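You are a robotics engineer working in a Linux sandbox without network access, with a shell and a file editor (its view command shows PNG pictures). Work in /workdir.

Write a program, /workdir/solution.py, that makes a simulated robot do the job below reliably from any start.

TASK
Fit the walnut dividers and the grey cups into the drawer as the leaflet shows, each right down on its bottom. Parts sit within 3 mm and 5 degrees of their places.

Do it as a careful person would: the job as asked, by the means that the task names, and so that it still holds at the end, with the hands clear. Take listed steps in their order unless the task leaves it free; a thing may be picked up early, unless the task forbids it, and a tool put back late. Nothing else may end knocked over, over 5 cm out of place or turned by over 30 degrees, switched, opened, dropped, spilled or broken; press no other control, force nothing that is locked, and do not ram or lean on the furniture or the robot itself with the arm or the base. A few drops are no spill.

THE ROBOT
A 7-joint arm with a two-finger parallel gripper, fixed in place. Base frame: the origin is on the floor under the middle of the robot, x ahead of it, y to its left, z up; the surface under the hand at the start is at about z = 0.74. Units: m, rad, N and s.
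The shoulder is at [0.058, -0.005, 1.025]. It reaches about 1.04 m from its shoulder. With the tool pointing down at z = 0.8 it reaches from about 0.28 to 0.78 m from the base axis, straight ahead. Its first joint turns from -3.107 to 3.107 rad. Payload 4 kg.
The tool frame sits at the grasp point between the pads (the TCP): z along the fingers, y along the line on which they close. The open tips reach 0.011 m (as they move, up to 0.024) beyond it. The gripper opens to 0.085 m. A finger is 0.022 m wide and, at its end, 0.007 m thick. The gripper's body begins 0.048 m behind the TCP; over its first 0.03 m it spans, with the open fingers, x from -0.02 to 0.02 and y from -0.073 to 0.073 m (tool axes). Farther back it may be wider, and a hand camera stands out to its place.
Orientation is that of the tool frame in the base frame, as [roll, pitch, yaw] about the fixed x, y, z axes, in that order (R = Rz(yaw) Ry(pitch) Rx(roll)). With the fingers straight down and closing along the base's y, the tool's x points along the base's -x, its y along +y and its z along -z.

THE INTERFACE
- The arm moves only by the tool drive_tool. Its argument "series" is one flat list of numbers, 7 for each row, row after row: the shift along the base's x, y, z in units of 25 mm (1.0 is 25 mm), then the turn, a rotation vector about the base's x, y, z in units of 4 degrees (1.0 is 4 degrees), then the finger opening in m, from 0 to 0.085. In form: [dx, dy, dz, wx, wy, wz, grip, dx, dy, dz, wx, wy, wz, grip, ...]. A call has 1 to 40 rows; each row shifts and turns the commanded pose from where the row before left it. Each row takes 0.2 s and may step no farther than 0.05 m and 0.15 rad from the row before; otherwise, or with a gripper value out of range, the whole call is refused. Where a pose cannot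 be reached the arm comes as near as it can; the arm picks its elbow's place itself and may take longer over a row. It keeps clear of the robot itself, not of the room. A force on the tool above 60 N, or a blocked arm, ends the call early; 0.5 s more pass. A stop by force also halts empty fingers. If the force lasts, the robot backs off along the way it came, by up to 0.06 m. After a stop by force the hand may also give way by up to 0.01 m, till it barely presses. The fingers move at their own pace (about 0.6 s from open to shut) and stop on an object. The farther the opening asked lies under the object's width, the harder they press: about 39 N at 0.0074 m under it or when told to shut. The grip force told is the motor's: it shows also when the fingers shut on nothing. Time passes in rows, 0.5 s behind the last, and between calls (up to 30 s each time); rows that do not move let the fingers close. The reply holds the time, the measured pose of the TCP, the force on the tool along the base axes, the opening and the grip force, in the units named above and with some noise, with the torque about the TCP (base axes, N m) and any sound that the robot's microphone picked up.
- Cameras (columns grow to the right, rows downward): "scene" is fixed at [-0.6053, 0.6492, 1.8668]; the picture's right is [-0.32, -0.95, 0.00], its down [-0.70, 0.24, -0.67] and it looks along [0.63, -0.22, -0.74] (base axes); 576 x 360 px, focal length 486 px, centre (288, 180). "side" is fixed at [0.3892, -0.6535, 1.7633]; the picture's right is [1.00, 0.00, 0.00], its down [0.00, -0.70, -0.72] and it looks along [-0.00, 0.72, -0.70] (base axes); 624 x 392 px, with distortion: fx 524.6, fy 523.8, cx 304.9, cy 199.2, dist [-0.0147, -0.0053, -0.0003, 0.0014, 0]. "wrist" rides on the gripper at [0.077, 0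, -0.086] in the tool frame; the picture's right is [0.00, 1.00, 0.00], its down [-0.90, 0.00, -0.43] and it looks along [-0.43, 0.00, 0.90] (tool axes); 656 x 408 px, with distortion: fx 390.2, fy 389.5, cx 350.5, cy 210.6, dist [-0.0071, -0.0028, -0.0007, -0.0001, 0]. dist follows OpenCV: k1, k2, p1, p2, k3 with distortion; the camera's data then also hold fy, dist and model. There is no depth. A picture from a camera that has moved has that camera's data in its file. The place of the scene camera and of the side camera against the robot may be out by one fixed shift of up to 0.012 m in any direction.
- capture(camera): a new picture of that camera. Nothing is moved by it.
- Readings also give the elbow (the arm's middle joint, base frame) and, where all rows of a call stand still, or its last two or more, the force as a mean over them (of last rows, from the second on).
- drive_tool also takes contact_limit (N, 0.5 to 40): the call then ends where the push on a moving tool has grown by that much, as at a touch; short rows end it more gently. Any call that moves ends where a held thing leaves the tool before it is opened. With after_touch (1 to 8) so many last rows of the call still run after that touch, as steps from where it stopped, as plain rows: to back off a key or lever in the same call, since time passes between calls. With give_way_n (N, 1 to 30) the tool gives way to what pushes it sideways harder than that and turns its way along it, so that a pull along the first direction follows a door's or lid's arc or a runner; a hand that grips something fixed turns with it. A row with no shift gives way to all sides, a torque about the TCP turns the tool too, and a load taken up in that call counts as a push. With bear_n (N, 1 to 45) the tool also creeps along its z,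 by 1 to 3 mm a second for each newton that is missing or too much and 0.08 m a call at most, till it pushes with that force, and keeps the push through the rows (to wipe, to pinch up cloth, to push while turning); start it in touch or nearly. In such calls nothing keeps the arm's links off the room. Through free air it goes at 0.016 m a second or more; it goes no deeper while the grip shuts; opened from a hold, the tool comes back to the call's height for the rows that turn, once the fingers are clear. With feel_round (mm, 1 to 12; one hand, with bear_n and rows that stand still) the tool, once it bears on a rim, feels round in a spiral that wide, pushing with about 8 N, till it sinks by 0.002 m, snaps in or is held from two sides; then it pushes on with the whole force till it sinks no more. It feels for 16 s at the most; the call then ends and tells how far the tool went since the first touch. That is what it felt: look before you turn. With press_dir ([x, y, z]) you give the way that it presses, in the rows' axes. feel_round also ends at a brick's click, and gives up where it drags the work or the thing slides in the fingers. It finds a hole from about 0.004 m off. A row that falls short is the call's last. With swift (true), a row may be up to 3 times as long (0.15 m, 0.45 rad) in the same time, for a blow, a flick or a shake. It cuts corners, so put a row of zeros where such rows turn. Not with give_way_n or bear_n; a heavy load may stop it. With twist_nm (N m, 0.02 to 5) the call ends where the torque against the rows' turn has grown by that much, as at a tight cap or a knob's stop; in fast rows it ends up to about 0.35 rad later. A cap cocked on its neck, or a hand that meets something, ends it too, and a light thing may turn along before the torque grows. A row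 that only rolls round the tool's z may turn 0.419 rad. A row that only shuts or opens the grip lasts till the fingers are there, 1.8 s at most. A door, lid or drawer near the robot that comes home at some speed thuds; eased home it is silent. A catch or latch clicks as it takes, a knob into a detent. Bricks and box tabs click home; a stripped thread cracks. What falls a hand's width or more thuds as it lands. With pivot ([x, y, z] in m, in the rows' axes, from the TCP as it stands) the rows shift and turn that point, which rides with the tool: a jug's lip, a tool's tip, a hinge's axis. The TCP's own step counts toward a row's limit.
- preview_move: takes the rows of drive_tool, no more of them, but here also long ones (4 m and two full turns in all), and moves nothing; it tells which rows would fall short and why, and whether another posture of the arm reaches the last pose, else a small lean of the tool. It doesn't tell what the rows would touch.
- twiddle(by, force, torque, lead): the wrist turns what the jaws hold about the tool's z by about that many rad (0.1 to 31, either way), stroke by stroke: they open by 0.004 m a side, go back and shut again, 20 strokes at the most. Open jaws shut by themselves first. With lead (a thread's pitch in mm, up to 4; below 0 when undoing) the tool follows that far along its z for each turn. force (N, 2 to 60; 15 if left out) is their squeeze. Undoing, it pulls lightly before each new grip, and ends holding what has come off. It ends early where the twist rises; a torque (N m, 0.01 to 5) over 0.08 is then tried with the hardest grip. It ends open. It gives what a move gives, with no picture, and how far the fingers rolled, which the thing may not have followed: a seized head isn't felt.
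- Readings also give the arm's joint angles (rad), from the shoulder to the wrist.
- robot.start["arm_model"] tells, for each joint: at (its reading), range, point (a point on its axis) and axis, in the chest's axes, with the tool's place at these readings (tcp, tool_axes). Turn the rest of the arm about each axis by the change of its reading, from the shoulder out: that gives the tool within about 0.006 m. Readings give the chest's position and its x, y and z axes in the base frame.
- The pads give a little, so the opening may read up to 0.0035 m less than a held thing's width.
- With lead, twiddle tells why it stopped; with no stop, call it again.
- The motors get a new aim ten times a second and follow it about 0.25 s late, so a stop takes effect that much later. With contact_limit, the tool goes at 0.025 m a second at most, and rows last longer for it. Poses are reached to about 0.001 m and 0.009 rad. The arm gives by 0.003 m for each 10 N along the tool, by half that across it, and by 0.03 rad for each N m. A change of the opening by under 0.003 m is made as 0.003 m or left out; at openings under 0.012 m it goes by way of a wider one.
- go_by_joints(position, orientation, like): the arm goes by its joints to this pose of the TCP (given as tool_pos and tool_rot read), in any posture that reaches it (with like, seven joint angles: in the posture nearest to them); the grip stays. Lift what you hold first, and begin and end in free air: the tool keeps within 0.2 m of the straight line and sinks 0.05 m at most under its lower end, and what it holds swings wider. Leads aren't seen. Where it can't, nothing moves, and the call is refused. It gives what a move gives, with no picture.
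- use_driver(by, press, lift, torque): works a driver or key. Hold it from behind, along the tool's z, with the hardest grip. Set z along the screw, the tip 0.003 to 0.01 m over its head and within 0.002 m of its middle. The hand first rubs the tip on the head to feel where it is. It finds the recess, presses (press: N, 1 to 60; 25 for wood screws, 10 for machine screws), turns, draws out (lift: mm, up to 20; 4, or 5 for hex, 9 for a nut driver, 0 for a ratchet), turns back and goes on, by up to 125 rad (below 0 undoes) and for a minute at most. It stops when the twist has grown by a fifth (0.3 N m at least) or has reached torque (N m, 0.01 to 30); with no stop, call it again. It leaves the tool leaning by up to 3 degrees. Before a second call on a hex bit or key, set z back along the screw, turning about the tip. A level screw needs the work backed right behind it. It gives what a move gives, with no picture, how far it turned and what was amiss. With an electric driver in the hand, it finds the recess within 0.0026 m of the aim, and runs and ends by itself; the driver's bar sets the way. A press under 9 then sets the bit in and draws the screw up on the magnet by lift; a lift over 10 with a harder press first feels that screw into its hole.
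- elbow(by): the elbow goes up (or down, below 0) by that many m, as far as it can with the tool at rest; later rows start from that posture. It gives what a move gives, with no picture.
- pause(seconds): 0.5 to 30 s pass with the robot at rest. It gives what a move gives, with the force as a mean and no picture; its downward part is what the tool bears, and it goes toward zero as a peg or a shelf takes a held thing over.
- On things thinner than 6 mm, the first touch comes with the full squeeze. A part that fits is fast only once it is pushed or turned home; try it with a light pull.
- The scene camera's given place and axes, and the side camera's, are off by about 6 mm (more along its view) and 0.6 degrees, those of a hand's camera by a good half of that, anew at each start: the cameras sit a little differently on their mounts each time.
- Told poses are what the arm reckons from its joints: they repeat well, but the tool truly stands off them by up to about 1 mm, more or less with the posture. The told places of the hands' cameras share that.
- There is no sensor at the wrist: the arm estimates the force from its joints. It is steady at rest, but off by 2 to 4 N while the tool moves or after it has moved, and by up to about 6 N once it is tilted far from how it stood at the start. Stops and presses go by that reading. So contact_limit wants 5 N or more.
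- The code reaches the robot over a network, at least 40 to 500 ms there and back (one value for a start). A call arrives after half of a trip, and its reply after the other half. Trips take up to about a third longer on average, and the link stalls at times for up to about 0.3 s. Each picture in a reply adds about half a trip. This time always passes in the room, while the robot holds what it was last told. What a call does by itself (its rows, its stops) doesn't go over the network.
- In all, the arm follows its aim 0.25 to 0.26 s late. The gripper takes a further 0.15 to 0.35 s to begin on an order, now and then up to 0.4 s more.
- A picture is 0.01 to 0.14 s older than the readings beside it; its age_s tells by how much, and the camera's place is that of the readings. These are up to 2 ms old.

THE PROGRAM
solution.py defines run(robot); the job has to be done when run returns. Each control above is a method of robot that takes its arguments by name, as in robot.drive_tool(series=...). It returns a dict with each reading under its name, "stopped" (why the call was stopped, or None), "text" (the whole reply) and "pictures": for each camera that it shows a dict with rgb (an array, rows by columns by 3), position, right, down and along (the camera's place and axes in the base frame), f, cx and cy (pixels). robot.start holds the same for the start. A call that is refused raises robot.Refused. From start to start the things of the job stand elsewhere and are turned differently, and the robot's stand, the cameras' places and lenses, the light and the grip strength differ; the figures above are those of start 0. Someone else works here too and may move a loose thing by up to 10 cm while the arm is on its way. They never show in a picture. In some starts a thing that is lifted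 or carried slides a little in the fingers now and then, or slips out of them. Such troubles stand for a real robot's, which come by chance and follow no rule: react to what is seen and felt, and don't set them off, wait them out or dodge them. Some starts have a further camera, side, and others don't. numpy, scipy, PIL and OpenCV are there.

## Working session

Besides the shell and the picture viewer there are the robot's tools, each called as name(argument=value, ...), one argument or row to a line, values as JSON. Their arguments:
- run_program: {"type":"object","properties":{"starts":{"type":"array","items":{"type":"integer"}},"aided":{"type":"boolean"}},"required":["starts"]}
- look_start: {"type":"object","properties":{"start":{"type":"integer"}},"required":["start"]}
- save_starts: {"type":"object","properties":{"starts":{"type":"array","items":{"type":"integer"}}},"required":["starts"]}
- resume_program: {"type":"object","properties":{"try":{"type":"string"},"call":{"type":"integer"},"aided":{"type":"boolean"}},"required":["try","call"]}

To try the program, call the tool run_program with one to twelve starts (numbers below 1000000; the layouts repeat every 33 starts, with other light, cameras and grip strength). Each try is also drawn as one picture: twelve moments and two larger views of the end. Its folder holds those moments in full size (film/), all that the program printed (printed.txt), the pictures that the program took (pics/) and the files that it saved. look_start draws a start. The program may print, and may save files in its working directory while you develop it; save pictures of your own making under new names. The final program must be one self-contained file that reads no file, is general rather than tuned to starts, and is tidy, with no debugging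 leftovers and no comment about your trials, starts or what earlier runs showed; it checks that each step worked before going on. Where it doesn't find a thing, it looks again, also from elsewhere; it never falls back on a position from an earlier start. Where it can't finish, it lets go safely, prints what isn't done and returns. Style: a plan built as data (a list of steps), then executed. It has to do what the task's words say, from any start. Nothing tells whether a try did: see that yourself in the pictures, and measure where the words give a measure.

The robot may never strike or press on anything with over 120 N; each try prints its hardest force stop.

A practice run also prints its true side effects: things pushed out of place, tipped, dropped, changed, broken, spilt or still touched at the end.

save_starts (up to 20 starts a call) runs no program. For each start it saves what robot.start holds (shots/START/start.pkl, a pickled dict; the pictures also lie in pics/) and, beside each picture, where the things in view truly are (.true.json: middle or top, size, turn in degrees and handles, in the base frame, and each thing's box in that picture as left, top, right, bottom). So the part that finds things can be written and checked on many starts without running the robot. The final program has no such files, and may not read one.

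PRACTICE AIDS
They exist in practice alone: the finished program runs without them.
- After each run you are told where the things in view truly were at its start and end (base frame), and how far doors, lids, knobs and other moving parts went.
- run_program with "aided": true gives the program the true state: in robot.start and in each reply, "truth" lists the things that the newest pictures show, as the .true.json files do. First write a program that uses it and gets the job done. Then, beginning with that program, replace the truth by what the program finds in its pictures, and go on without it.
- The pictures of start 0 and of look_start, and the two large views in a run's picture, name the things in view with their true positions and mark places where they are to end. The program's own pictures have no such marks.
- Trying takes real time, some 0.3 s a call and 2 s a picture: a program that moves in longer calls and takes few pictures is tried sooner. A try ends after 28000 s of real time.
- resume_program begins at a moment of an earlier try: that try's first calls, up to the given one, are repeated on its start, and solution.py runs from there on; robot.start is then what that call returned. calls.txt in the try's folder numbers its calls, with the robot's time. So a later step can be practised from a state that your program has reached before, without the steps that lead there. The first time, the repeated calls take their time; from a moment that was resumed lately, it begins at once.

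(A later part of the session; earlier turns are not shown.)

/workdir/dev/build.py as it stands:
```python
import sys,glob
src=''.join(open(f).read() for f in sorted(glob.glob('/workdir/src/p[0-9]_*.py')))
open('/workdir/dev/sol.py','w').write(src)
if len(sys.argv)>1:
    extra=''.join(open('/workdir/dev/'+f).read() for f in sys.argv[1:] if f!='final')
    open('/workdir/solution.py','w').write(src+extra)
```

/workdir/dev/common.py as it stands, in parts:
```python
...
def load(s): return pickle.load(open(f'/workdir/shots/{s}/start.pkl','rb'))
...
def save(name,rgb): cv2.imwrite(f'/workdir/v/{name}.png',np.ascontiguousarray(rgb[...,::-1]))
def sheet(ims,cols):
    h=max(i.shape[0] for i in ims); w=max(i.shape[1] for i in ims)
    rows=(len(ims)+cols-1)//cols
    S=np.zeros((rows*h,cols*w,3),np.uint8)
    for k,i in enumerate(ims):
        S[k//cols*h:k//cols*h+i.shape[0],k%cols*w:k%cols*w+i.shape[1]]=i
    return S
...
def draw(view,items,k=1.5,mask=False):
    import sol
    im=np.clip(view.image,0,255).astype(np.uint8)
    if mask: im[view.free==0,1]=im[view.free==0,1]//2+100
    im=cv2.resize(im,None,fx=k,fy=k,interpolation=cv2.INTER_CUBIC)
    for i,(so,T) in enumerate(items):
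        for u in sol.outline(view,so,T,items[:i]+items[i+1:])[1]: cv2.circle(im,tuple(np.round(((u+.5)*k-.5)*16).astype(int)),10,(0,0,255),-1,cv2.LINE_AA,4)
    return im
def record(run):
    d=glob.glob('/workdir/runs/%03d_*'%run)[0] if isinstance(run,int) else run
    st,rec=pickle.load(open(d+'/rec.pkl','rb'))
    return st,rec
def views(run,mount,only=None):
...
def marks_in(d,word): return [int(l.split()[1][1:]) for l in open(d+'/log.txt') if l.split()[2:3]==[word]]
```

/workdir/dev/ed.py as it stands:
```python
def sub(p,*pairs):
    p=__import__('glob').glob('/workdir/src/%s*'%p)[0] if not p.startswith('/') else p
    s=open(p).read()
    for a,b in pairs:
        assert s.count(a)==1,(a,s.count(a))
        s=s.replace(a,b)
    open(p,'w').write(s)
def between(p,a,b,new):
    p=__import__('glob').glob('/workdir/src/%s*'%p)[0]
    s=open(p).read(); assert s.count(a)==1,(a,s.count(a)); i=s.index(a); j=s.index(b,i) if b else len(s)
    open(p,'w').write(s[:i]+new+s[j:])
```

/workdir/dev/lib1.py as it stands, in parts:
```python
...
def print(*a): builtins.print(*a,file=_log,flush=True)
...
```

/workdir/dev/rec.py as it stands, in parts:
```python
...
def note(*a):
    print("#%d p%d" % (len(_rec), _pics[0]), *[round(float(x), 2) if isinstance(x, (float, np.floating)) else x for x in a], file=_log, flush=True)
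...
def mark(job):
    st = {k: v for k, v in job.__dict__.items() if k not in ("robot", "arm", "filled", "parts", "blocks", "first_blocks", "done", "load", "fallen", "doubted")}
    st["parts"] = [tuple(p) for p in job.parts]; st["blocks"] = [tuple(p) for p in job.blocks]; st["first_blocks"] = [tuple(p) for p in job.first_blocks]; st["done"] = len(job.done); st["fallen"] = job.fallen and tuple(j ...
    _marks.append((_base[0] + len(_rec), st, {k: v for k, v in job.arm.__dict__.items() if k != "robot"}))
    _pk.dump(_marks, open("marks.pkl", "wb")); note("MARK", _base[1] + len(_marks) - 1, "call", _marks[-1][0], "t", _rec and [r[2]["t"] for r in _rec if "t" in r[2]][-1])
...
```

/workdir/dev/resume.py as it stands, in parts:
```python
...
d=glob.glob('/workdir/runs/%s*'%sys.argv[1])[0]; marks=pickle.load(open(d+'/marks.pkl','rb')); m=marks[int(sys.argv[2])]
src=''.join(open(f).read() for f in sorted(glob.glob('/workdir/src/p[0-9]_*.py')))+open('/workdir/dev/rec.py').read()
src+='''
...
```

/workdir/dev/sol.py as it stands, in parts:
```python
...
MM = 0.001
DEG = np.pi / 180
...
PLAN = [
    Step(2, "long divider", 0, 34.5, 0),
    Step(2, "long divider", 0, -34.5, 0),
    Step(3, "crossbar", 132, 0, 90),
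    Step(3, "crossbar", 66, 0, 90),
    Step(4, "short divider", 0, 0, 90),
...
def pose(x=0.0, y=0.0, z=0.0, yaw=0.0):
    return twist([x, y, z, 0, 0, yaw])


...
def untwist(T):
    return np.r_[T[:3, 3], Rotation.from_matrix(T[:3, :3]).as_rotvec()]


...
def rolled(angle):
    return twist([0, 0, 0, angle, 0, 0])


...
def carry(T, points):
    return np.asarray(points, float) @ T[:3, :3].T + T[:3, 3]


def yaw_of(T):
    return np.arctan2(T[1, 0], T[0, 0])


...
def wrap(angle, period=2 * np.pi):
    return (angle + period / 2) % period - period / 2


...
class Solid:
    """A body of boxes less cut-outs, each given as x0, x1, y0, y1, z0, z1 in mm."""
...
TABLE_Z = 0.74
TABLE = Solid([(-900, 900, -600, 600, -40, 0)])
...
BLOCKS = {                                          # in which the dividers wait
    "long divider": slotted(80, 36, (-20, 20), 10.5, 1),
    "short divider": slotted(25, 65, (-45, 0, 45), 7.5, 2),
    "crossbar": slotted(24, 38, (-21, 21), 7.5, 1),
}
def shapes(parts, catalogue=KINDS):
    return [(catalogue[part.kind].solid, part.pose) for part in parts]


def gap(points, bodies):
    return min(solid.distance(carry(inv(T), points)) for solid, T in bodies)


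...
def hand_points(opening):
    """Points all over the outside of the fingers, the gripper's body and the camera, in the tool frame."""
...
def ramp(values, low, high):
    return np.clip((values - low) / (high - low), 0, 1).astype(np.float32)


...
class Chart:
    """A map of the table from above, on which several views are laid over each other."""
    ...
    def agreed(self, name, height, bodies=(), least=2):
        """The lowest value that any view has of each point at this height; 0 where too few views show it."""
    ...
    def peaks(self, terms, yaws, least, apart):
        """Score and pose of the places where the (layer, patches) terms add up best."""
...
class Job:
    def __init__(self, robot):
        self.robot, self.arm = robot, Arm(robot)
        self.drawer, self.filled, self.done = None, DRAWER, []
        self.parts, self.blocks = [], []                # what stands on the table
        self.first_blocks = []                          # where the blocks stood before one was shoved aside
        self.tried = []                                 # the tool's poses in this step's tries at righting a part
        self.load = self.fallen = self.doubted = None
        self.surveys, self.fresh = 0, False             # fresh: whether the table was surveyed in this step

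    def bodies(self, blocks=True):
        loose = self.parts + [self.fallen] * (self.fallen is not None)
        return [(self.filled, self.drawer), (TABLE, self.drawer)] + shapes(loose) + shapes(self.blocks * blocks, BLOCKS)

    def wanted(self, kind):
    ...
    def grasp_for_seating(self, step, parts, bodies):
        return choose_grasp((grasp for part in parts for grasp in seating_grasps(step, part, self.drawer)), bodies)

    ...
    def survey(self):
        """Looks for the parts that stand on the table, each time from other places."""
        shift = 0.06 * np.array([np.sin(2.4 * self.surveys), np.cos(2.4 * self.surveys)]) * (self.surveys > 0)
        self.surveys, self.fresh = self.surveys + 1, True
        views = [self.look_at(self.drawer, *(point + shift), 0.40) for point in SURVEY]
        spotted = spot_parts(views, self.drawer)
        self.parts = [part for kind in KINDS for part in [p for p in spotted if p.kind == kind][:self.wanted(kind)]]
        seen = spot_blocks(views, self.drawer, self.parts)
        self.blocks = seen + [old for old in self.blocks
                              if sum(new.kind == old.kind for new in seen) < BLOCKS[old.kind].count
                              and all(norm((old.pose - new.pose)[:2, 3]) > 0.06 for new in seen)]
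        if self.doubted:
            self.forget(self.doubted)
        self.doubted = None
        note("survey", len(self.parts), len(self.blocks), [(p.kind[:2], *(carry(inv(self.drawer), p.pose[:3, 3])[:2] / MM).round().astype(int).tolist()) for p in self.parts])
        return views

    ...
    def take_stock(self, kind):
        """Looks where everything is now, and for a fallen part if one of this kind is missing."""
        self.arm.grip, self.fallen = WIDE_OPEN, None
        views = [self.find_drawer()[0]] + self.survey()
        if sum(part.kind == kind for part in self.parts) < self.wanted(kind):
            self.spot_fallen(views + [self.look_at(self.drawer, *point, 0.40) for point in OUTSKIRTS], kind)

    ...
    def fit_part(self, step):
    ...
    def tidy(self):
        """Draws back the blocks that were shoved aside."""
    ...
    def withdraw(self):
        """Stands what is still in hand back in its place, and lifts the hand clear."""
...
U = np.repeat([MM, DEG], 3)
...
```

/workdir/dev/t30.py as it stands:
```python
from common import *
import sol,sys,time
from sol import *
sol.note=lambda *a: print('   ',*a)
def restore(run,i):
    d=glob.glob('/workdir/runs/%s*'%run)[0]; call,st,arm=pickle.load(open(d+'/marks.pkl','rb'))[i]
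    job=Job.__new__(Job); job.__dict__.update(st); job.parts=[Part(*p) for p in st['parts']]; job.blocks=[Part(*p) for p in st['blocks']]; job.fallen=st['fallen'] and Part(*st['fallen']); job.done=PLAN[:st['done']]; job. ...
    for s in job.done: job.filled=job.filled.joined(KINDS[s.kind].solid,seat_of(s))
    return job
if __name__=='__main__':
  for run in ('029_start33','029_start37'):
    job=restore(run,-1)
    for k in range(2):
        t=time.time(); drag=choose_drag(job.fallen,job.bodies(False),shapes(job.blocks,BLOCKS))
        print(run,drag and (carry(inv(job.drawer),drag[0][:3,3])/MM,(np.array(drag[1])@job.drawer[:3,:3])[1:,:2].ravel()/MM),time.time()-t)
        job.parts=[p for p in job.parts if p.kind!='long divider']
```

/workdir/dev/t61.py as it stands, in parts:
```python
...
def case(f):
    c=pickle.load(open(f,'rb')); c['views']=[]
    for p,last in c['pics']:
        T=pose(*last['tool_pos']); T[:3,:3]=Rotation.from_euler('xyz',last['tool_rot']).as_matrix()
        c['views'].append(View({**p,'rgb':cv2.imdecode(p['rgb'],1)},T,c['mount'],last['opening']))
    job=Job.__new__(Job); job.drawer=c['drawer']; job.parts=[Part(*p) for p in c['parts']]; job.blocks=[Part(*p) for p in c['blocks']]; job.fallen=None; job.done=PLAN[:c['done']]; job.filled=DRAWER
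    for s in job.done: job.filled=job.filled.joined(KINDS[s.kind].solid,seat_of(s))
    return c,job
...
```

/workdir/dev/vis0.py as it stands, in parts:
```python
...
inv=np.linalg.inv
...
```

View /workdir/v/d61.png

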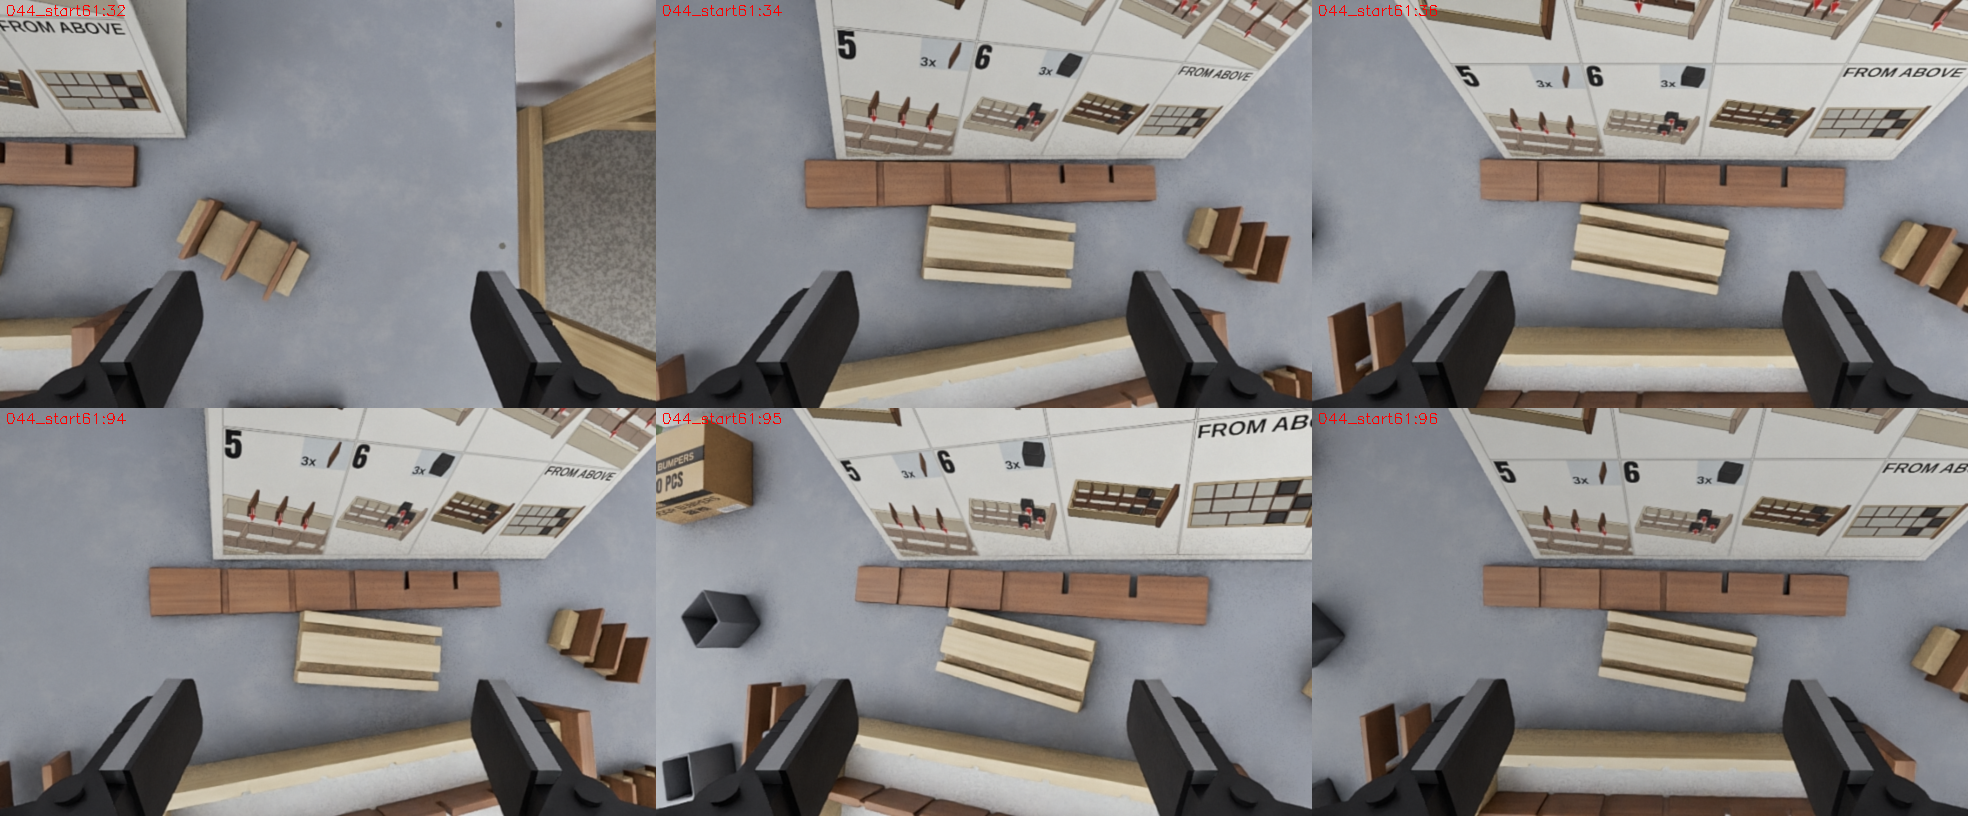

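```bash
cd /workdir/dev; cat leafchk.py | head -30; cat > t63.py <<'E'
from common import *
from sol import *
for d in sorted(glob.glob('/workdir/runs/04[234]*')+glob.glob('/workdir/runs/03[67]*')):
    st,rec=record(d); M=pickle.load(open(d+'/marks.pkl','rb')); D=M[0][1]['drawer']; got={}
    for n,k,r in rec[:120]:
        for t in r.get('truth') or []:
            if not any(w in t['name'] for w in ('divider','crossbar','cup','wide','narrow','grooved')): got.setdefault(t['name'],t)
    print(d.split('/')[-1],' | '.join('%s %s yaw %.0f %s'%(n[-12:],(carry(inv(D),t['centre'])/MM).round(),wrap(t['yaw']*DEG-yaw_of(D),np.pi)/DEG,t['size'] if 'leaf' in n else '') for n,t in got.items()))
E
python3 t63.py | cut -c1-260
```

```text
from common import *
from vis0 import *
np.set_printoptions(precision=2,suppress=True,linewidth=200)
ref=load(28)['pictures']['scene']['rgb']
quad=np.float32([[338,15],[495,60],[438,188],[300,128]])
H0=cv2.getPerspectiveTransform(quad,np.float32([[0,0],[420,0],[420,300],[0,300]]))
tpl=cv2.warpPerspective(ref,H0,(420,300),flags=cv2.INTER_CUBIC)
sift=cv2.SIFT_create(contrastThreshold=0.02); k0,d0=sift.detectAndCompute(cv2.cvtColor(tpl,cv2.COLOR_RGB2GRAY),None)
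out=[]
for s in range(33):
    best=(0,None)
    for c in ('scene','side'):
        im=cv2.resize(load(s)['pictures'][c]['rgb'],None,fx=2.5,fy=2.5,interpolation=cv2.INTER_CUBIC)
        k,d=sift.detectAndCompute(cv2.cvtColor(im,cv2.COLOR_RGB2GRAY),None)
        m=[a for a,b in cv2.BFMatcher().knnMatch(d0,d,k=2) if a.distance<.85*b.distance]
        if len(m)<8: continue
        H,inl=cv2.findHomography(np.float32([k[a.trainIdx].pt for a in m]),np.float32([k0[a.queryIdx].pt for a in m]),cv2.RANSAC,4)
        if H is not None and inl.sum()>best[0]: best=(inl.sum(),cv2.warpPerspective(im,H,(420,300),flags=cv2.INTER_CUBIC))
    im=cv2.resize(best[1][195:295,295:420],None,fx=1.4,fy=1.4) if best[0] else np.zeros((140,175,3),np.uint8); cv2.putText(im,str(s),(2,14),0,.5,(255,0,0),1); out.append(im)
save('a',sheet(out,9))
C={}
for s in range(33):
    T=truth(s); d=[t for t in T if 'grooved' in t['name']]
    if not d: continue
    D=pose(*d[0]['centre'][:2],.74,np.radians(d[0]['yaw']))
    v=View(load(s)['pictures']['wrist']); fingers(v)
    def add(n,P):
        uv=v.proj(np.array(P)); k=v.ok(uv)
        if k.sum()>3:
            c=np.median(v.img[uv[k,1].astype(int),uv[k,0].astype(int)],0); C.setdefault(n,[]).append([np.log(c[0]/c[1]),np.log(c[1]/c[2]),c[1]])
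036_start43 lotted block [ 74. 211.  11.] yaw 78  | awer leaflet [-50. 396. 133.] yaw -2 [0.42, 0.193, 0.265]
036_start44 lotted block [ 26. 192.  11.] yaw -81  | awer leaflet [-76. 386. 133.] yaw 2 [0.42, 0.193, 0.265]
036_start45 lotted block [-16. 204.  11.] yaw 79  | umper carton [-495.  425.   34.] yaw 8  | awer leaflet [-19. 390. 132.] yaw -0 [0.42, 0.193, 0.265]
036_start46 lotted block [  3. 181.  11.] yaw -90  | awer leaflet [-63. 361. 133.] yaw -7 [0.42, 0.193, 0.265]
036_start47 lotted block [ 65. 205.  11.] yaw -84  | umper carton [-495.  425.   36.] yaw 8  | awer leaflet [ 35. 386. 133.] yaw 4 [0.42, 0.193, 0.265]
036_start48 lotted block [-28. 209.  11.] yaw 82  | umper carton [-495.  426.   35.] yaw 8  | awer leaflet [ 77. 418. 133.] yaw -0 [0.42, 0.193, 0.265]
037_start49 lotted block [  5. 213.  11.] yaw 83  | awer leaflet [ 27. 399. 133.] yaw 1 [0.42, 0.193, 0.265]
037_start50 lotted block [ 46. 198.  11.] yaw 80  | awer leaflet [-78. 383. 133.] yaw -4 [0.42, 0.193, 0.265] | umper carton [-496.  424.   35.] yaw 8 
037_start51 lotted block [135. 182.  11.] yaw 88  | awer leaflet [  6. 403. 133.] yaw -5 [0.42, 0.193, 0.265] | umper carton [-496.  424.   35.] yaw 8 
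037_start52 lotted block [ 84. 216.  11.] yaw -81  | awer leaflet [ 21. 396. 133.] yaw -2 [0.42, 0.193, 0.265] | umper carton [-495.  425.   35.] yaw 8 
037_start53 lotted block [ 95. 193.  11.] yaw 87  | umper carton [-494.  426.   35.] yaw 8  | awer leaflet [ 74. 378. 133.] yaw 4 [0.42, 0.193, 0.265]
037_start54 lotted block [ 17. 219.  11.] yaw 83  | awer leaflet [-18. 398. 133.] yaw 4 [0.42, 0.193, 0.265] | umper carton [-494.  426.   35.] yaw 8 
042_start13 lotted block [  3. 181.  11.] yaw -90  | awer leaflet [-62. 362. 133.] yaw -7 [0.42, 0.193, 0.265]
042_start15 lotted block [-28. 209.  11.] yaw 82  | umper carton [-494.  426.   35.] yaw 8  | awer leaflet [ 77. 418. 133.] yaw -0 [0.42, 0.193, 0.265]
042_start19 lotted block [ 83. 216.  11.] yaw -81  | awer leaflet [ 20. 396. 133.] yaw -2 [0.42, 0.193, 0.265]
042_start29 lotted block [ 94. 185.  11.] yaw -86  | awer leaflet [ 17. 391. 133.] yaw -5 [0.42, 0.193, 0.265]
042_start4 lotted block [-16. 206.  11.] yaw 85  | umper carton [-495.  425.   34.] yaw 8  | awer leaflet [ 69. 380. 133.] yaw -3 [0.42, 0.193, 0.265]
042_start7 lotted block [ 14. 196.  11.] yaw 89  | umper carton [-496.  424.   35.] yaw 8  | awer leaflet [  4. 375. 133.] yaw -4 [0.42, 0.193, 0.265]
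043_start24 lotted block [ 43. 213.  11.] yaw -77  | umper carton [-495.  425.   35.] yaw 8  | awer leaflet [-28. 421. 133.] yaw -0 [0.42, 0.193, 0.265]
043_start25 lotted block [ 93. 201.  11.] yaw -88  | awer leaflet [-78. 376. 133.] yaw -7 [0.42, 0.193, 0.265]
043_start27 lotted block [ 68. 179.  11.] yaw 90  | awer leaflet [-121.  397.  133.] yaw -0 [0.42, 0.193, 0.265]
043_start29 lotted block [ 93. 185.  11.] yaw -86  | awer leaflet [ 17. 391. 133.] yaw -5 [0.42, 0.193, 0.265]
044_start55 lotted block [  7. 183.  11.] yaw -86  | awer leaflet [-24. 368. 133.] yaw 3 [0.42, 0.193, 0.265]
044_start56 lotted block [-78. 185.  11.] yaw 88  | awer leaflet [-116.  389.  133.] yaw -4 [0.42, 0.193, 0.265] | umper carton [-495.  426.   35.] yaw 8 
044_start57 lotted block [-46. 170.  11.] yaw -74  | umper carton [-596.  349.   35.] yaw 11  | awer leaflet [-130.  372.  133.] yaw 3 [0.42, 0.193, 0.265]
044_start58 lotted block [ 93. 201.  11.] yaw -88  | awer leaflet [-78. 376. 133.] yaw -7 [0.42, 0.193, 0.265]
044_start61 lotted block [ 10. 209.  11.] yaw 79  | awer leaflet [ 62. 398. 133.] yaw 0 [0.42, 0.193, 0.265] | umper carton [-496.  423.   35.] yaw 8 
044_start64 lotted block [ 61. 229.  11.] yaw 84  | umper carton [-473.  457.   36.] yaw 6  | awer leaflet [100. 391. 133.] yaw -1 [0.42, 0.193, 0.265]
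```

```bash
cd /workdir/dev; for r in 028 029 032 033 036 037 038 039 041 042 043 044; do python3 ds.py $r 20000; done | grep -E "^==|drop long| m[01] SLIP" | grep -B1 -E "drop long|SLIP" | grep -v "^--" | cut -c1-230 | awk '/^==/{n=$2; next}{print n, $0}'
```

```text
028_start12     #44 m0 drop long
028_start16     #47 m0 drop long
028_start23     #53 m0 drop long
028_start23     #104 m0 SLIP
028_start26     #50 m0 drop long
028_start3     #44 m0 drop long
028_start7     #45 m0 drop long
029_start33     #409 m7 drop long L0.83(2,158,15 e0 55/56) none
029_start37     #252 m4 drop long L0.83(-1,141,3 e1 90/90) none
032_start34     #48 m0 drop long [#96 the long divider does not stand as it seemed to] L0.96(-10,134,21 e1 0/0) w9:0/0 p0=-0
032_start35     #46 m0 drop long L0.81(-47,134,6 e2 90/89) none drag(-123,51,-99,41) L0.84(-146,175,3 e1 90/87) w44:0/0F p0=-0 L0.92(212,41,96 e1 90/90) w9:68/0 p0=0
032_start38     #49 m0 drop long [#77 the long divider does not stand as it seemed to] L0.93(73,159,44 e0 0/0) w9:0/0
032_start39     #46 m0 drop long [#78 the long divider does not stand as it seemed to] L0.87(111,170,45 e1 0/0) w9:0/0 p0=1
032_start41     #48 m0 drop long L0.61(16,125,23 e12 33/110) L0.55(15,125,26 e10 33/115) L0.61(15,125,22 e13 33/108) [#96 the fallen long divider cannot be made out] L0.62(15,124,20 e14 33/92) L0.63(16,125,23 e12 33/109) none nodrag L0.64(14,
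032_start42     #48 m0 drop long L0.85(-17,133,4 e1 90/88) none nodrag L0.87(-17,133,4 e1 90/89) none nodrag [#110 no long divider can be taken] L0.88(-18,133,4 e1 90/89) none nodrag [#142 no long divider can be taken] L0.87(-17,133,4 e1 90/8
033_start34     #48 m0 drop long
033_start36     #46 m0 drop long L0.84(-28,131,15 e1 52/55) none drag(115,47) L0.78(-28,133,7 e3 90/90) none drag(123,52,99,41) L0.86(74,179,4 e1 90/90) w44:0/0F p0=-1 L0.92(211,41,96 e1 90/91) w9:70/0 p0=3
033_start38     #49 m0 drop long [#77 the long divider does not stand as it seemed to] L0.92(77,164,44 e1 0/0)
033_start39     #46 m0 drop long L0.76(102,140,30 e1 56/57) none nodrag L0.81(101,139,31 e1 56/57) none drag(-59,128,-49,105) L0.85(104,142,20 e0 102/102) none drag(-59,128,-48,105) L0.82(65,227,5 e1 90/90) w44:0/0F p0=-1 L0.83(211,41,96 e0 9
033_start41     #48 m0 drop long L0.6(12,123,6 e16 30/96) L0.85(12,131,20 e0 30/31) none nodrag L0.86(12,132,20 e1 30/31) none drag(-58,129,-47,105) L0.62(12,131,7 e12 44/101) none nodrag [#154 no long divider can be taken] L0.74(12,135,18 e0
033_start42     #50 m0 drop long L0.79(-19,132,11 e2 64/72) none nodrag L0.85(-18,132,12 e0 67/66) none drag(20,48) L0.87(-1,181,5 e1 90/89) none drag(57,119) L0.86(40,264,5 e2 90/90) none nodrag [#198 no long divider can be taken] L0.86(40,2
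036_start43     #49 m0 drop long
036_start44     #45 m0 drop long
036_start45     #41 m0 drop long
036_start46     #45 m0 drop long
036_start47     #47 m0 drop long
036_start48     #45 m0 drop long L0.74(-35,123,22 e3 147/139) none drag(-26,63) L0.91(-36,136,4 e0 90/89) none drag(-157,-0) L0.87(-193,140,4 e1 90/88) w44:0/0F p0=-1 L0.91(211,40,96 e1 90/89) w9:68/0 p0=-3 [#251 the crossbar does not stand a
037_start49     #46 m0 drop long TIDY MOVED long divider 68 [#104 the long divider does not stand as it seemed to]
037_start50     #67 m1 drop long
037_start51     #47 m0 drop long
037_start52     #105 m2 drop long
037_start53     #47 m0 drop long
037_start54     #99 m2 drop long [#127 the long divider does not stand as it seemed to] L0.73(-1,133,19 e3 0/1) w9:11/11 p0=-3 TIDY MOVED drawer 63
038_start161     #67 m1 SLIP
038_start161     #101 m1 SLIP
044_start55     #45 m0 drop long
044_start56     #66 m1 drop long L0.89(-6,-24,60 e1 9/9) w9:0/0 p0=-0 TIDY MOVED crossbar 28 [#148 the crossbar does not stand as it seemed to]
044_start57     #78 m1 drop long
044_start58     #47 m0 drop long TIDY MOVED drawer 38 TIDY MOVED crossbar 97 [#123 the crossbar does not stand as it seemed to]
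044_start61     #67 m1 drop long L0.83(24,277,5 e1 90/89) w44:0/0F [#109 the fingers met something beside the long divider] L0.86(24,276,5 e1 90/90) none drag(-12,-4) L0.89(13,276,5 e1 90/90) none drag(-9,-9) L0.85(3,272,4 e1 90/92) none drag
044_start64     #73 m1 drop long L0.93(3,-5,62 e1 9/9) w9:0/0 p0=1
```

```bash
cd /workdir/dev; python3 - <<'E'
from ed import sub
sub('p2',('''"""How much each pixel looks like walnut, pale wood or the dark inside of a cup: 0 to 1."""''','''"""How much each pixel looks like walnut, pale wood, paper or the dark inside of a cup: 0 to 1."""'''),
('''                "dark": ramp''','''                "paper": ramp(light, 0.8, 2) * ramp(yellow, 0.2, 0.14),
                "dark": ramp'''),
('''def in_work_area(''','''def spot_leaflet(views, drawer):
    """The leaflet as a list of bodies, empty if it is not seen. Its foot is a straight step from table to paper."""
    chart = Chart(views, drawer, (-0.4, 0.4), (0.21, 0.39), 2 * MM)
    foot = [(1, [(-210, 210, 0, 6)]), (-1, [(-210, 210, -6, 0)])]
    found = chart.peaks([(chart.agreed("paper", 0, least=1), foot)], np.arange(-12, 12.1, 0.5) * DEG, 0.03, 1)
    note("leaflet", [(score, untwist(inv(drawer) @ T)[[0, 1, 5]] / U[[0, 1, 5]]) for score, T in found])
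    return [(LEAFLET, T @ rolled(-25 * DEG)) for _, T in found]


def in_work_area('''))
sub('p1',('''FLOOR, WALL, FRONT =''','''LEAFLET = Solid([(-210, 210, 0, 20, 0, 300)])
FLOOR, WALL, FRONT ='''))
E
python3 build.py; cat > t64.py <<'E'
from common import *
import sol,sys,time
from sol import *
sol.note=lambda *a: out.extend(a[1])
ims=[]
for d in sorted(sum((glob.glob('/workdir/runs/%s*'%a) for a in sys.argv[1:]),[])):
    M=pickle.load(open(d+'/marks.pkl','rb')); D=M[0][1]['drawer']; p=marks_in(d,'survey')[0]; out=[]
    vs=views(d,M[0][2]['mount'],set(range(p-8,p+1)))[p-9:p]; t0=time.time()
    L=spot_leaflet(vs,D); dt=time.time()-t0
    t=next(t for v in vs for t in v.truth if 'leaflet' in t['name']); T=pose(*t['centre'][:2],TABLE_Z,yaw_of(D)+wrap(t['yaw']*DEG-yaw_of(D),np.pi))
    print(d.split('/')[-1],[('%.2f'%s,x) for s,x in out],[(untwist(inv(T)@x@rolled(25*DEG))/sol.U)[[0,1,5]] for _,x in L],'%.1f'%dt)
    if len(ims)<4 and L: ims+=[draw(vs[k],L,.7) for k in(4,5)]
save('c',sheet(ims,2))
E
python3 t64.py 036 037 042 043 044
```

```text
036_start43 [('0.16', array([-52. , 302. ,  -1.5]))] [array([  1.78, -94.3 ,   0.61])] 0.3
036_start44 [('0.20', array([-84. , 292. ,   2.5]))] [array([-11.14, -93.58,   0.51])] 0.3
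036_start45 [('0.17', array([-20., 296.,  -0.]))] [array([ -1.35, -93.51,   0.02])] 0.3
036_start46 [('0.18', array([-72. , 268. ,  -6.5]))] [array([  2.31, -93.6 ,   0.47])] 0.3
036_start47 [('0.19', array([ 38., 292.,   4.]))] [array([ -3.23, -94.48,  -0.01])] 0.3
036_start48 [('0.26', array([ 76. , 324. ,  -0.5]))] [array([ -0.54, -94.  ,  -0.39])] 0.3
037_start49 [('0.22', array([ 30., 306.,   1.]))] [array([  1.22, -93.32,  -0.01])] 0.3
037_start50 [('0.19', array([-82. , 290. ,  -3.5]))] [array([  2.1 , -93.47,   0.42])] 0.3
037_start51 [('0.24', array([ -8. , 310. ,  -4.5]))] [array([ -5.85, -93.57,   0.38])] 0.3
037_start52 [('0.16', array([ 20., 302.,  -2.]))] [array([  2.65, -93.78,  -0.02])] 0.3
037_start53 [('0.18', array([ 80., 284.,   4.]))] [array([ -0.66, -93.84,   0.11])] 0.3
037_start54 [('0.15', array([-16., 304.,   4.]))] [array([ -4.81, -93.53,   0.1 ])] 0.3
042_start13 [('0.17', array([-82., 270.,  -6.]))] [array([ -8.31, -93.21,   0.98])] 0.3
042_start15 [('0.25', array([ 74. , 324. ,  -0.5]))] [array([ -2.76, -94.18,  -0.42])] 0.3
042_start19 [('0.18', array([ 14. , 304. ,  -1.5]))] [array([ -2.99, -91.95,   0.43])] 0.3
042_start29 [('0.20', array([ 12., 298.,  -5.]))] [array([  3.51, -93.45,   0.02])] 0.3
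042_start4 [('0.18', array([ 70., 286.,  -3.]))] [array([  5.83, -93.5 ,   0.03])] 0.3
042_start7 [('0.22', array([-14., 282.,  -3.]))] [array([-11.78, -93.77,   0.89])] 0.3
043_start24 [('0.25', array([-32. , 326. ,   0.5]))] [array([ -3.84, -94.54,   0.5 ])] 0.3
043_start25 [('0.21', array([-92., 284.,  -6.]))] [array([ -3.07, -93.22,   0.89])] 0.3
043_start27 [('0.25', array([-122. ,  304. ,    0.5]))] [array([ -1.2 , -93.55,   0.54])] 0.3
043_start29 [('0.20', array([ 10., 298.,  -5.]))] [array([  1.68, -93.6 ,   0.  ])] 0.3
044_start55 [('0.19', array([-24., 274.,   3.]))] [array([ -5.04, -93.91,   0.01])] 0.3
044_start56 [('0.23', array([-134.,  296.,   -4.]))] [array([-11.59, -93.93,   0.08])] 0.3
044_start57 [('0.24', array([-130. ,  278. ,    3.5]))] [array([ -5.75, -94.17,   0.11])] 0.3
044_start58 [('0.18', array([-90. , 284. ,  -6.5]))] [array([ -1.26, -92.53,   0.45])] 0.3
044_start61 [('0.20', array([ 62., 304.,   1.]))] [array([ -0.14, -94.22,   0.85])] 0.3
044_start64 [('0.13', array([ 96., 298.,  -2.]))] [array([ -2.13, -93.43,  -0.84])] 0.3
```

View /workdir/v/c.png

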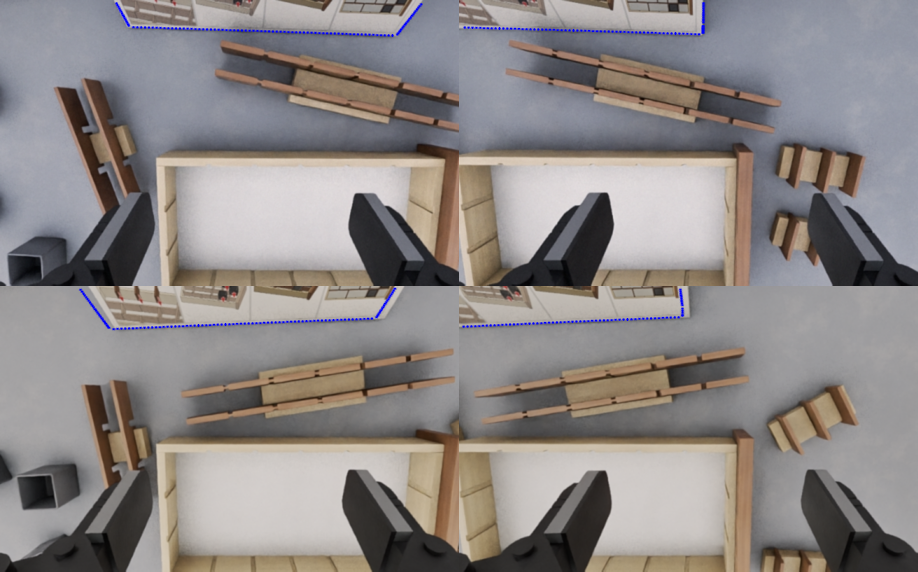

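```bash
cd /workdir/dev; python3 - <<'E'
from ed import sub
sub('p2',('rolled(-25 * DEG)','rolled(-28 * DEG)'),('0.5) * DEG, 0.03, 1)','0.5) * DEG, 0.06, 1)'))
sub('p1',('''LEAFLET = Solid([(-210, 210, 0, 20, 0, 300)])
''','''LEAFLET = Solid([(-213, 213, -3, 20, 0, 300)])
'''))
sub('p4',('''        self.parts, self.blocks = [], []                # what stands on the table
''','''        self.parts, self.blocks = [], []                # what stands on the table
        self.leaflet = []
'''),
('''        return [(self.filled, self.drawer), (TABLE, self.drawer)] + shapes(loose) + shapes(self.blocks * blocks, BLOCKS)
''','''        fixed = [(self.filled, self.drawer), (TABLE, self.drawer)] + self.leaflet
        return fixed + shapes(loose) + shapes(self.blocks * blocks, BLOCKS)
'''),
('''        if self.doubted:
            self.forget''','''        self.leaflet = spot_leaflet(views, self.drawer) or self.leaflet
        if self.doubted:
            self.forget'''))
sub('/workdir/dev/rec.py',('"load", "fallen", "doubted")}','"load", "fallen", "doubted", "leaflet")}\n    st["leaflet_at"] = [T for _, T in job.leaflet]'))
sub('/workdir/dev/t30.py',("job.tried=[]\n","job.tried=[]; job.leaflet=[(LEAFLET,T) for T in st.get('leaflet_at',[])]\n"))
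sub('/workdir/dev/t61.py',("job.fallen=None;","job.fallen=None; job.leaflet=[];"))
E
python3 build.py; cat resume.py; cat > t65.py <<'E'
from t30 import *
sol.note=lambda *a: out.extend(a[1]) if a[0]=='leaflet' else None
seen=set()
for d in sorted(sum((glob.glob('/workdir/runs/%s*'%a) for a in sys.argv[1:]),[])):
    run=d.split('/')[-1]; lay=int(run.split('start')[1])%33
    if lay in seen: continue
    M=pickle.load(open(d+'/marks.pkl','rb'))
    if len(M)<13: continue
    seen.add(lay); D=M[0][1]['drawer']; p=marks_in(d,'survey')[0]; out=[]
    vs=views(d,M[0][2]['mount'],set(range(p-8,p+1)))[p-9:p]; L=spot_leaflet(vs,D); res=[]; least=1
    for i in range(len(M)):
        job=restore(run,i); step=PLAN[len(job.done)]; among=[q for q in job.parts if q.kind==step.kind]
        a=job.grasp_for_seating(step,among,job.bodies()); 
        if a and L:
            g=gap(carry(a.part.pose@a.grip,hand_points(0.085)),L); least=min(least,g)
            if g<0.01:
                job.leaflet=L; b=job.grasp_for_seating(step,among,job.bodies()); res.append((i,round(g/MM),b is not None,b and np.allclose(a.grip,b.grip)))
    print(run,lay,['%.2f'%s for s,x in out],'nearest %.0f'%(least/MM),res,flush=True)
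print(sorted(set(range(33))-seen))
E
export OMP_NUM_THREADS=1 OPENBLAS_NUM_THREADS=1; timeout 570 python3 t65.py 036 037 038 039 041 042 043 044
```

```text
# usage: resume.py RUN INDEX extra.py... -> solution.py that restores the job at that mark and calls go(job)
import sys,glob,pickle,base64
d=glob.glob('/workdir/runs/%s*'%sys.argv[1])[0]; marks=pickle.load(open(d+'/marks.pkl','rb')); m=marks[int(sys.argv[2])]
src=''.join(open(f).read() for f in sorted(glob.glob('/workdir/src/p[0-9]_*.py')))+open('/workdir/dev/rec.py').read()
src+='''

def go(job):
    for step in PLAN[len(job.done):]:
        mark(job); job.fit_part(step)
    job.tidy(); job.withdraw()
'''+''.join(open('/workdir/dev/'+f).read() for f in sys.argv[3:])+'''

def _run(robot):
    import base64
    call, st, arm = _pk.loads(base64.b64decode(%r)); _base[:] = call, 0
    job = Job.__new__(Job); job.robot = robot; job.__dict__.update(st); job.parts = [Part(*p) for p in st["parts"]]
    job.blocks = [Part(*p) for p in st["blocks"]]; job.fallen = st["fallen"] and Part(*st["fallen"]); job.done = PLAN[:st["done"]]
    job.first_blocks = [Part(*p) for p in st.get("first_blocks", st["blocks"])]
    job.arm = Arm.__new__(Arm); job.arm.__dict__.update(arm); job.arm.robot = robot
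    job.filled = DRAWER; job.load = job.doubted = None; job.tried = []
    for step in job.done: job.filled = job.filled.joined(KINDS[step.kind].solid, seat_of(step))
    go(job)
'''%(base64.b64encode(pickle.dumps(m)))
open('/workdir/solution.py','w').write(src); print('try',d.split('/')[-1],'call',m[0])
036_start43 10 ['0.16'] nearest 32 []
036_start44 11 ['0.20'] nearest 46 []
036_start45 12 ['0.17'] nearest 35 []
036_start46 13 ['0.18'] nearest 22 []
036_start47 14 ['0.19'] nearest 34 []
036_start48 15 ['0.26'] nearest 56 []
037_start49 16 ['0.22'] nearest 33 []
037_start50 17 ['0.19'] nearest 27 []
037_start51 18 ['0.24'] nearest 58 []
037_start52 19 ['0.16'] nearest 29 []
037_start53 20 ['0.18'] nearest 35 []
037_start54 21 ['0.15'] nearest 0 [(17, 0, False, None)]
038_start156 24 ['0.21'] nearest 54 []
038_start157 25 ['0.21'] nearest 10 [(1, 10, True, True)]
038_start158 26 ['0.22'] nearest 39 []
038_start159 27 ['0.23'] nearest 63 []
038_start160 28 ['0.20'] nearest 37 []
038_start161 29 ['0.21'] nearest 46 []
038_start162 30 ['0.19'] nearest 23 []
038_start163 31 ['0.12'] nearest 19 []
038_start164 32 ['0.30'] nearest 63 []
038_start165 0 ['0.21'] nearest 42 []
038_start166 1 ['0.17'] nearest 74 []
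038_start167 2 ['0.23'] nearest 48 []
039_start201 3 ['0.24'] nearest 54 []
039_start204 6 ['0.19'] nearest 38 []
039_start207 9 ['0.16'] nearest 40 []
041_start335 5 ['0.25'] nearest 58 []
042_start4 4 ['0.18'] nearest 29 []
042_start7 7 ['0.22'] nearest 29 []
044_start55 22 ['0.19'] nearest 35 []
044_start56 23 ['0.23'] nearest 49 []
[8]
```

```bash
cd /workdir/dev; grep -B3 -A8 "MARK 17" ../runs/037_start54/log.txt | cut -c1-200; python3 - <<'E'
from t30 import *
sol.note=lambda *a:None
job=restore('037_start54',17); print([(p.kind,(carry(inv(job.drawer),p.pose[:3,3])/MM).round()) for p in job.parts], len(job.done))
E
sed -i 's/job.filled = DRAWER; job.load/job.leaflet = [(LEAFLET, T) for T in st.get("leaflet_at", [])]; job.filled = DRAWER; job.load/' resume.py
cat > xleaf.py <<'E'

def go(job):
    step = PLAN[len(job.done)]; job.take_stock(step.kind); mark(job); job.fit_part(step); mark(job); job.tidy(); job.withdraw()
E
python3 resume.py 044_start61 2 xleaf.py
```

```text
#570 p178   sink [0. 0.] False [-0.11 -0.27 -0.41  0.12 -0.16  0.24] [-1.1 -1.7  3.6]
#574 p178   !! drive_tool stopped in row 19: the force on the tool changed by as much as was asked []
#574 p178   PRESS 0 True 0.01 [-1.9 -2.1  1.1] TRUE short d=[-0.  -0.8  0.7] tilt 0/0 z [ 9. 53.]
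#575 p178 MARK 17 call 575 t 1097.8
#579 p179 PICK short divider tilt 4.06 roll 72.18 seen 0.29 126 [ 8.27 -0.72 -0.   -0.    0.    4.21] TRUE short d=[-206.4  139.5  -26.7] tilt 90/0 z [0. 6.]
#579 p179 TROUBLE the short divider does not stand as it seemed to
#585 p180 drawer 0.91 [  414.55   206.42   739.18     0.55     0.96 -1567.22]
#609 p189 survey 3 4 [('cu', -320, -92), ('cu', -453, -90), ('cu', -447, 202)]
#613 p191 fallen short divider 0.91 163 [466.48] [232.34 211.64   3.17 -72.96 -63.26  61.03]
#613 p191 MARK 18 call 613 t 1163.2
#623 p194 fallen short divider 0.86 263 [363.42] [233.22 210.95   2.17 -73.   -61.82  62.39]
#623 p194 LOCATED short divider 0.86 TRUE short d=[-0.5 -0.8  1. ] tilt 90/89 z [0. 6.]
[('cup', array([-323.,  -91.,   -1.])), ('cup', array([-449.,  201.,    1.])), ('cup', array([-455.,  -90.,   -1.])), ('short divider', array([ 32., 349.,  10.]))] 9
try 044_start61 call 97
```

resume_program(
  try="044_start61",
  call=97,
  aided=true,
)

```text
start 61: the program ran to its end; ended at 704 s after 238 calls; force stops 0; side effects: none; picture: runs/045_start61/film.png
truly, at the start (base frame, m): long divider middle [0.5, 0.496, 0.77], turned -56.0 degrees; long divider middle [0.533, 0.519, 0.77], turned -56.0 degrees; notched crossbar middle [0.169, 0.616, 0.77], turned -43.0 degrees; notched crossbar middle [0.2, 0.587, 0.77], turned -43.0 degrees; short divider middle [0.582, 0.115, 0.77], turned -47.0 degrees; short divider middle [0.613, 0.082, 0.77], turned -47.0 degrees; short divider middle [0.643, 0.049, 0.77], turned -47.0 degrees; short divider middle [0.717, 0.302, 0.77], turned -73.0 degrees; short divider middle [0.73, 0.259, 0.77], turned -73.0 degrees; short divider middle [0.743, 0.216, 0.77], turned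 -73.0 degrees; square cup middle [0.012, 0.553, 0.769], turned -93.0 degrees; square cup middle [0.071, 0.67, 0.769], turned -25.0 degrees; square cup middle [0.226, 0.81, 0.769], turned 178.0 degrees; narrow slotted block middle [0.185, 0.601, 0.751], turned -43.0 degrees; grooved drawer middle [0.367, 0.361, 0.786], turned -45.0 degrees
truly, at the end (base frame, m): long divider middle [0.385, 0.392, 0.771], turned -45.0 degrees; long divider middle [0.336, 0.343, 0.771], turned -45.0 degrees; notched crossbar middle [0.169, 0.616, 0.77], turned -43.0 degrees; notched crossbar middle [0.2, 0.587, 0.77], turned -43.0 degrees; short divider middle [0.582, 0.115, 0.77], turned -47.0 degrees; short divider middle [0.613, 0.082, 0.77], turned -47.0 degrees; short divider middle [0.643, 0.049, 0.77], turned -47.0 degrees; short divider middle [0.717, 0.302, 0.77], turned -73.0 degrees; short divider middle [0.73, 0.259, 0.77], turned -73.0 degrees; short divider middle [0.743, 0.216, 0.77], turned -73.0 degrees; square cup middle [0.012, 0.553, 0.769], turned -93.0 degrees; square cup middle [0.071, 0.67, 0.769], turned -25.0 degrees; square cup middle [0.226, 0.81, 0.769], turned 178.0 degrees; grooved drawer middle [0.367, 0.361, 0.786], turned -45.0 degrees; long slotted block middle [0.513, 0.504, 0.751], turned 37.0 degrees; narrow slotted block middle [0.185, 0.601, 0.751], turned -43.0 degrees
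```

```bash
cd /workdir/dev; python3 ds.py 045 2000; grep -v "spot \|refit\|settle\|push\|follow\|drawer 0" ../runs/045_start61/log.txt | cut -c1-170 | head -50
```

```text
== 045_start61
    L0.89(24,277,5 e1 90/89) none drag(19,-8) L0.82(43,272,5 e1 90/90) none drag(11,-5) L0.87(53,271,6 e2 90/88) w44:0/0F p0=-0 L0.9(210,41,96 e0 90/90) none drag(0,13) L0.89(210,54,96 e1 90/90) w9:68/0 p0=-2
#24 p10 leaflet [(np.float32(0.21018755), array([ 64. , 306. ,   0.5]))]
#24 p10 survey 11 4 [('cr', -311, 39), ('cr', -269, 41), ('sh', 378, 163), ('sh', 298, 205), ('sh', 381, -23), ('sh', 426, -25), ('sh', 338, 184), ('sh', 335, -22), ('cu'
#28 p12 fallen long divider 0.83 739 [423.64] [ 23.44 276.95   4.34 -91.02   1.32  -1.14]
#28 p12 MARK 0 call 125 t 227.2
#38 p15 fallen long divider 0.89 858 [393.68] [ 23.72 276.68   4.99 -89.36   1.23  -1.22]
#38 p15 LOCATED long divider 0.89 TRUE long  d=[-0.3  1.  -0.9] tilt 90/89 z [0. 9.]
#38 p15 RIGHT 2 None
#38 p15 DRAG (array([ 23.58, 271.39,  34.99]), array([19.18, -8.56]))
#40 p15   !! drive_tool stopped in row 15: the force on the tool changed by as much as was asked []
#66 p25 leaflet [(np.float32(0.21638998), array([ 66. , 306. ,   0.5]))]
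#66 p25 survey 11 4 [('cr', -310, 40), ('cr', -268, 41), ('sh', 380, 162), ('sh', 426, -26), ('sh', 339, 184), ('sh', 336, -22), ('sh', 382, -24), ('sh', 300, 205), ('cu'
#70 p27 fallen long divider 0.86 701 [390.7] [ 42.46 272.09   4.4  -91.02   0.9   -0.86]
#80 p30 fallen long divider 0.82 852 [378.13] [ 42.69 272.21   4.59 -90.12   0.93  -0.99]
#80 p30 LOCATED long divider 0.82 TRUE long  d=[-0.7  0.6 -0.4] tilt 90/90 z [0. 9.]
#80 p30 RIGHT 2 None
#80 p30 DRAG (array([ 42.58, 266.92,  34.61]), array([11.9 , -5.23]))
#82 p30   !! drive_tool stopped in row 15: the force on the tool changed by as much as was asked []
#108 p40 leaflet [(np.float32(0.118316814), array([-148.,  210.,   -0.]))]
#108 p40 survey 11 4 [('cr', -311, 39), ('cr', -269, 40), ('sh', 426, -26), ('sh', 338, 184), ('sh', 337, -22), ('sh', 378, 163), ('sh', 299, 205), ('sh', 382, -24), ('cu
#112 p42 fallen long divider 0.86 237 [212.72] [ 53.16 271.47   5.2  -91.16   1.32  -0.69]
#122 p45 fallen long divider 0.87 350 [181.86] [ 52.55 270.52   5.64 -88.49   1.12  -0.5 ]
#122 p45 LOCATED long divider 0.87 TRUE long  d=[-0.7  1.7  0.5] tilt 90/88 z [0. 9.]
#122 p45 RIGHT 1 (np.float64(6.1173100327259675), np.float64(44.00000000000003), array([-0.04,  0.08, -1.  ]), array([-0.06, -0.06, -1.  ]), array([232.7,  40. ,  96.5]))
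#125 p45 shut 44.1 [-0.7  -0.41  0.89  1.34 -1.58 -0.14] [ 1.  -1.4  2.9] 32.6
#131 p46   !! drive_tool stopped in row 16: the force on the tool changed by as much as was asked []
#131 p46 put down 0 -0.28 0.0 [-1.2 -1.   1.7]
#139 p49 fallen long divider 0.9 892 [165.3] [210.37  40.55  95.76 -69.19 -69.01  69.29]
#139 p49 LOCATED long divider 0.9 TRUE long  d=[-0.4 -0.2  0.3] tilt 90/90 z [ 92. 101.]
#139 p49 RIGHT 1 None
#139 p49 DRAG (array([210.37,  40.55, 124.26]), array([ 0.03, 13.  ]))
#141 p49   !! drive_tool stopped in row 15: the force on the tool changed by as much as was asked []
#182 p68 leaflet [(np.float32(0.23758145), array([ 64. , 306. ,   0.5]))]
#182 p68 survey 11 4 [('cr', -270, 40), ('cr', -311, 38), ('sh', 337, 185), ('sh', 298, 205), ('sh', 378, 163), ('sh', 380, -24), ('sh', 425, -26), ('sh', 336, -22), ('cu
#186 p70 fallen long divider 0.92 747 [264.07] [210.27  54.08  96.83 -70.53 -70.73  68.23]
#194 p73 fallen long divider 0.89 805 [196.19] [210.    54.42  96.16 -69.53 -69.54  69.04]
#194 p73 LOCATED long divider 0.89 TRUE long  d=[-0.7  0.2 -0.1] tilt 90/90 z [ 92. 101.]
#194 p73 RIGHT 2 (np.float64(1.2625248229103967), np.float64(9.000000000000005), array([ 0.65, -0.66, -0.37]), array([-0., -0., -1.]), array([  7.17, 183.98,   7.93]))
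#197 p73 shut 8.7 [ 1.06 -0.53 -0.23 -0.04 -0.15  0.26] [ 5.2 -4.9 -1.3] 33.7
#205 p74 put down 0 -1.98 6.3 [-0.9 -2.2  5.8]
#213 p76 PICK long divider tilt 0.0 roll 78.16 seen 0.92 433 [ 0.01 -0.19  0.25 -0.01 -0.08 -0.01] TRUE long  d=[ 0.4  0.2 -0.2] tilt 0/0 z [ 8. 52.]
#216 p76 shut 9.1 [-0.22  0.3  -0.16  0.14 -0.14 -0.17] [ 0.3 -2.1 -0.8] 34.0
#219 p77    hand 0.87 [ -0.57   0.15 -20.7    0.02  -0.53  -0.01] 
#223 p78   FAILED 68.0 swivel 2.97 held up -1.0
#230 p79   !! drive_tool stopped in row 24: the force on the tool changed by as much as was asked []
#230 p79   sink [0.7 0. ] False [ 1.15  0.28 -1.91  0.08 -0.22  0.06] [ 1.2 -1.5 -0.2]
#234 p79   !! drive_tool stopped in row 20: the force on the tool changed by as much as was asked []
#234 p79   PRESS 0 True 0.55 [ 0.4 -0.4 -0.3] TRUE long  d=[-0.1 -1.   0. ] tilt 0/0 z [ 9. 53.]
#235 p79 MARK 1 call 332 t 700.1
#238 p79 real 643.24 cpu 153.61
```

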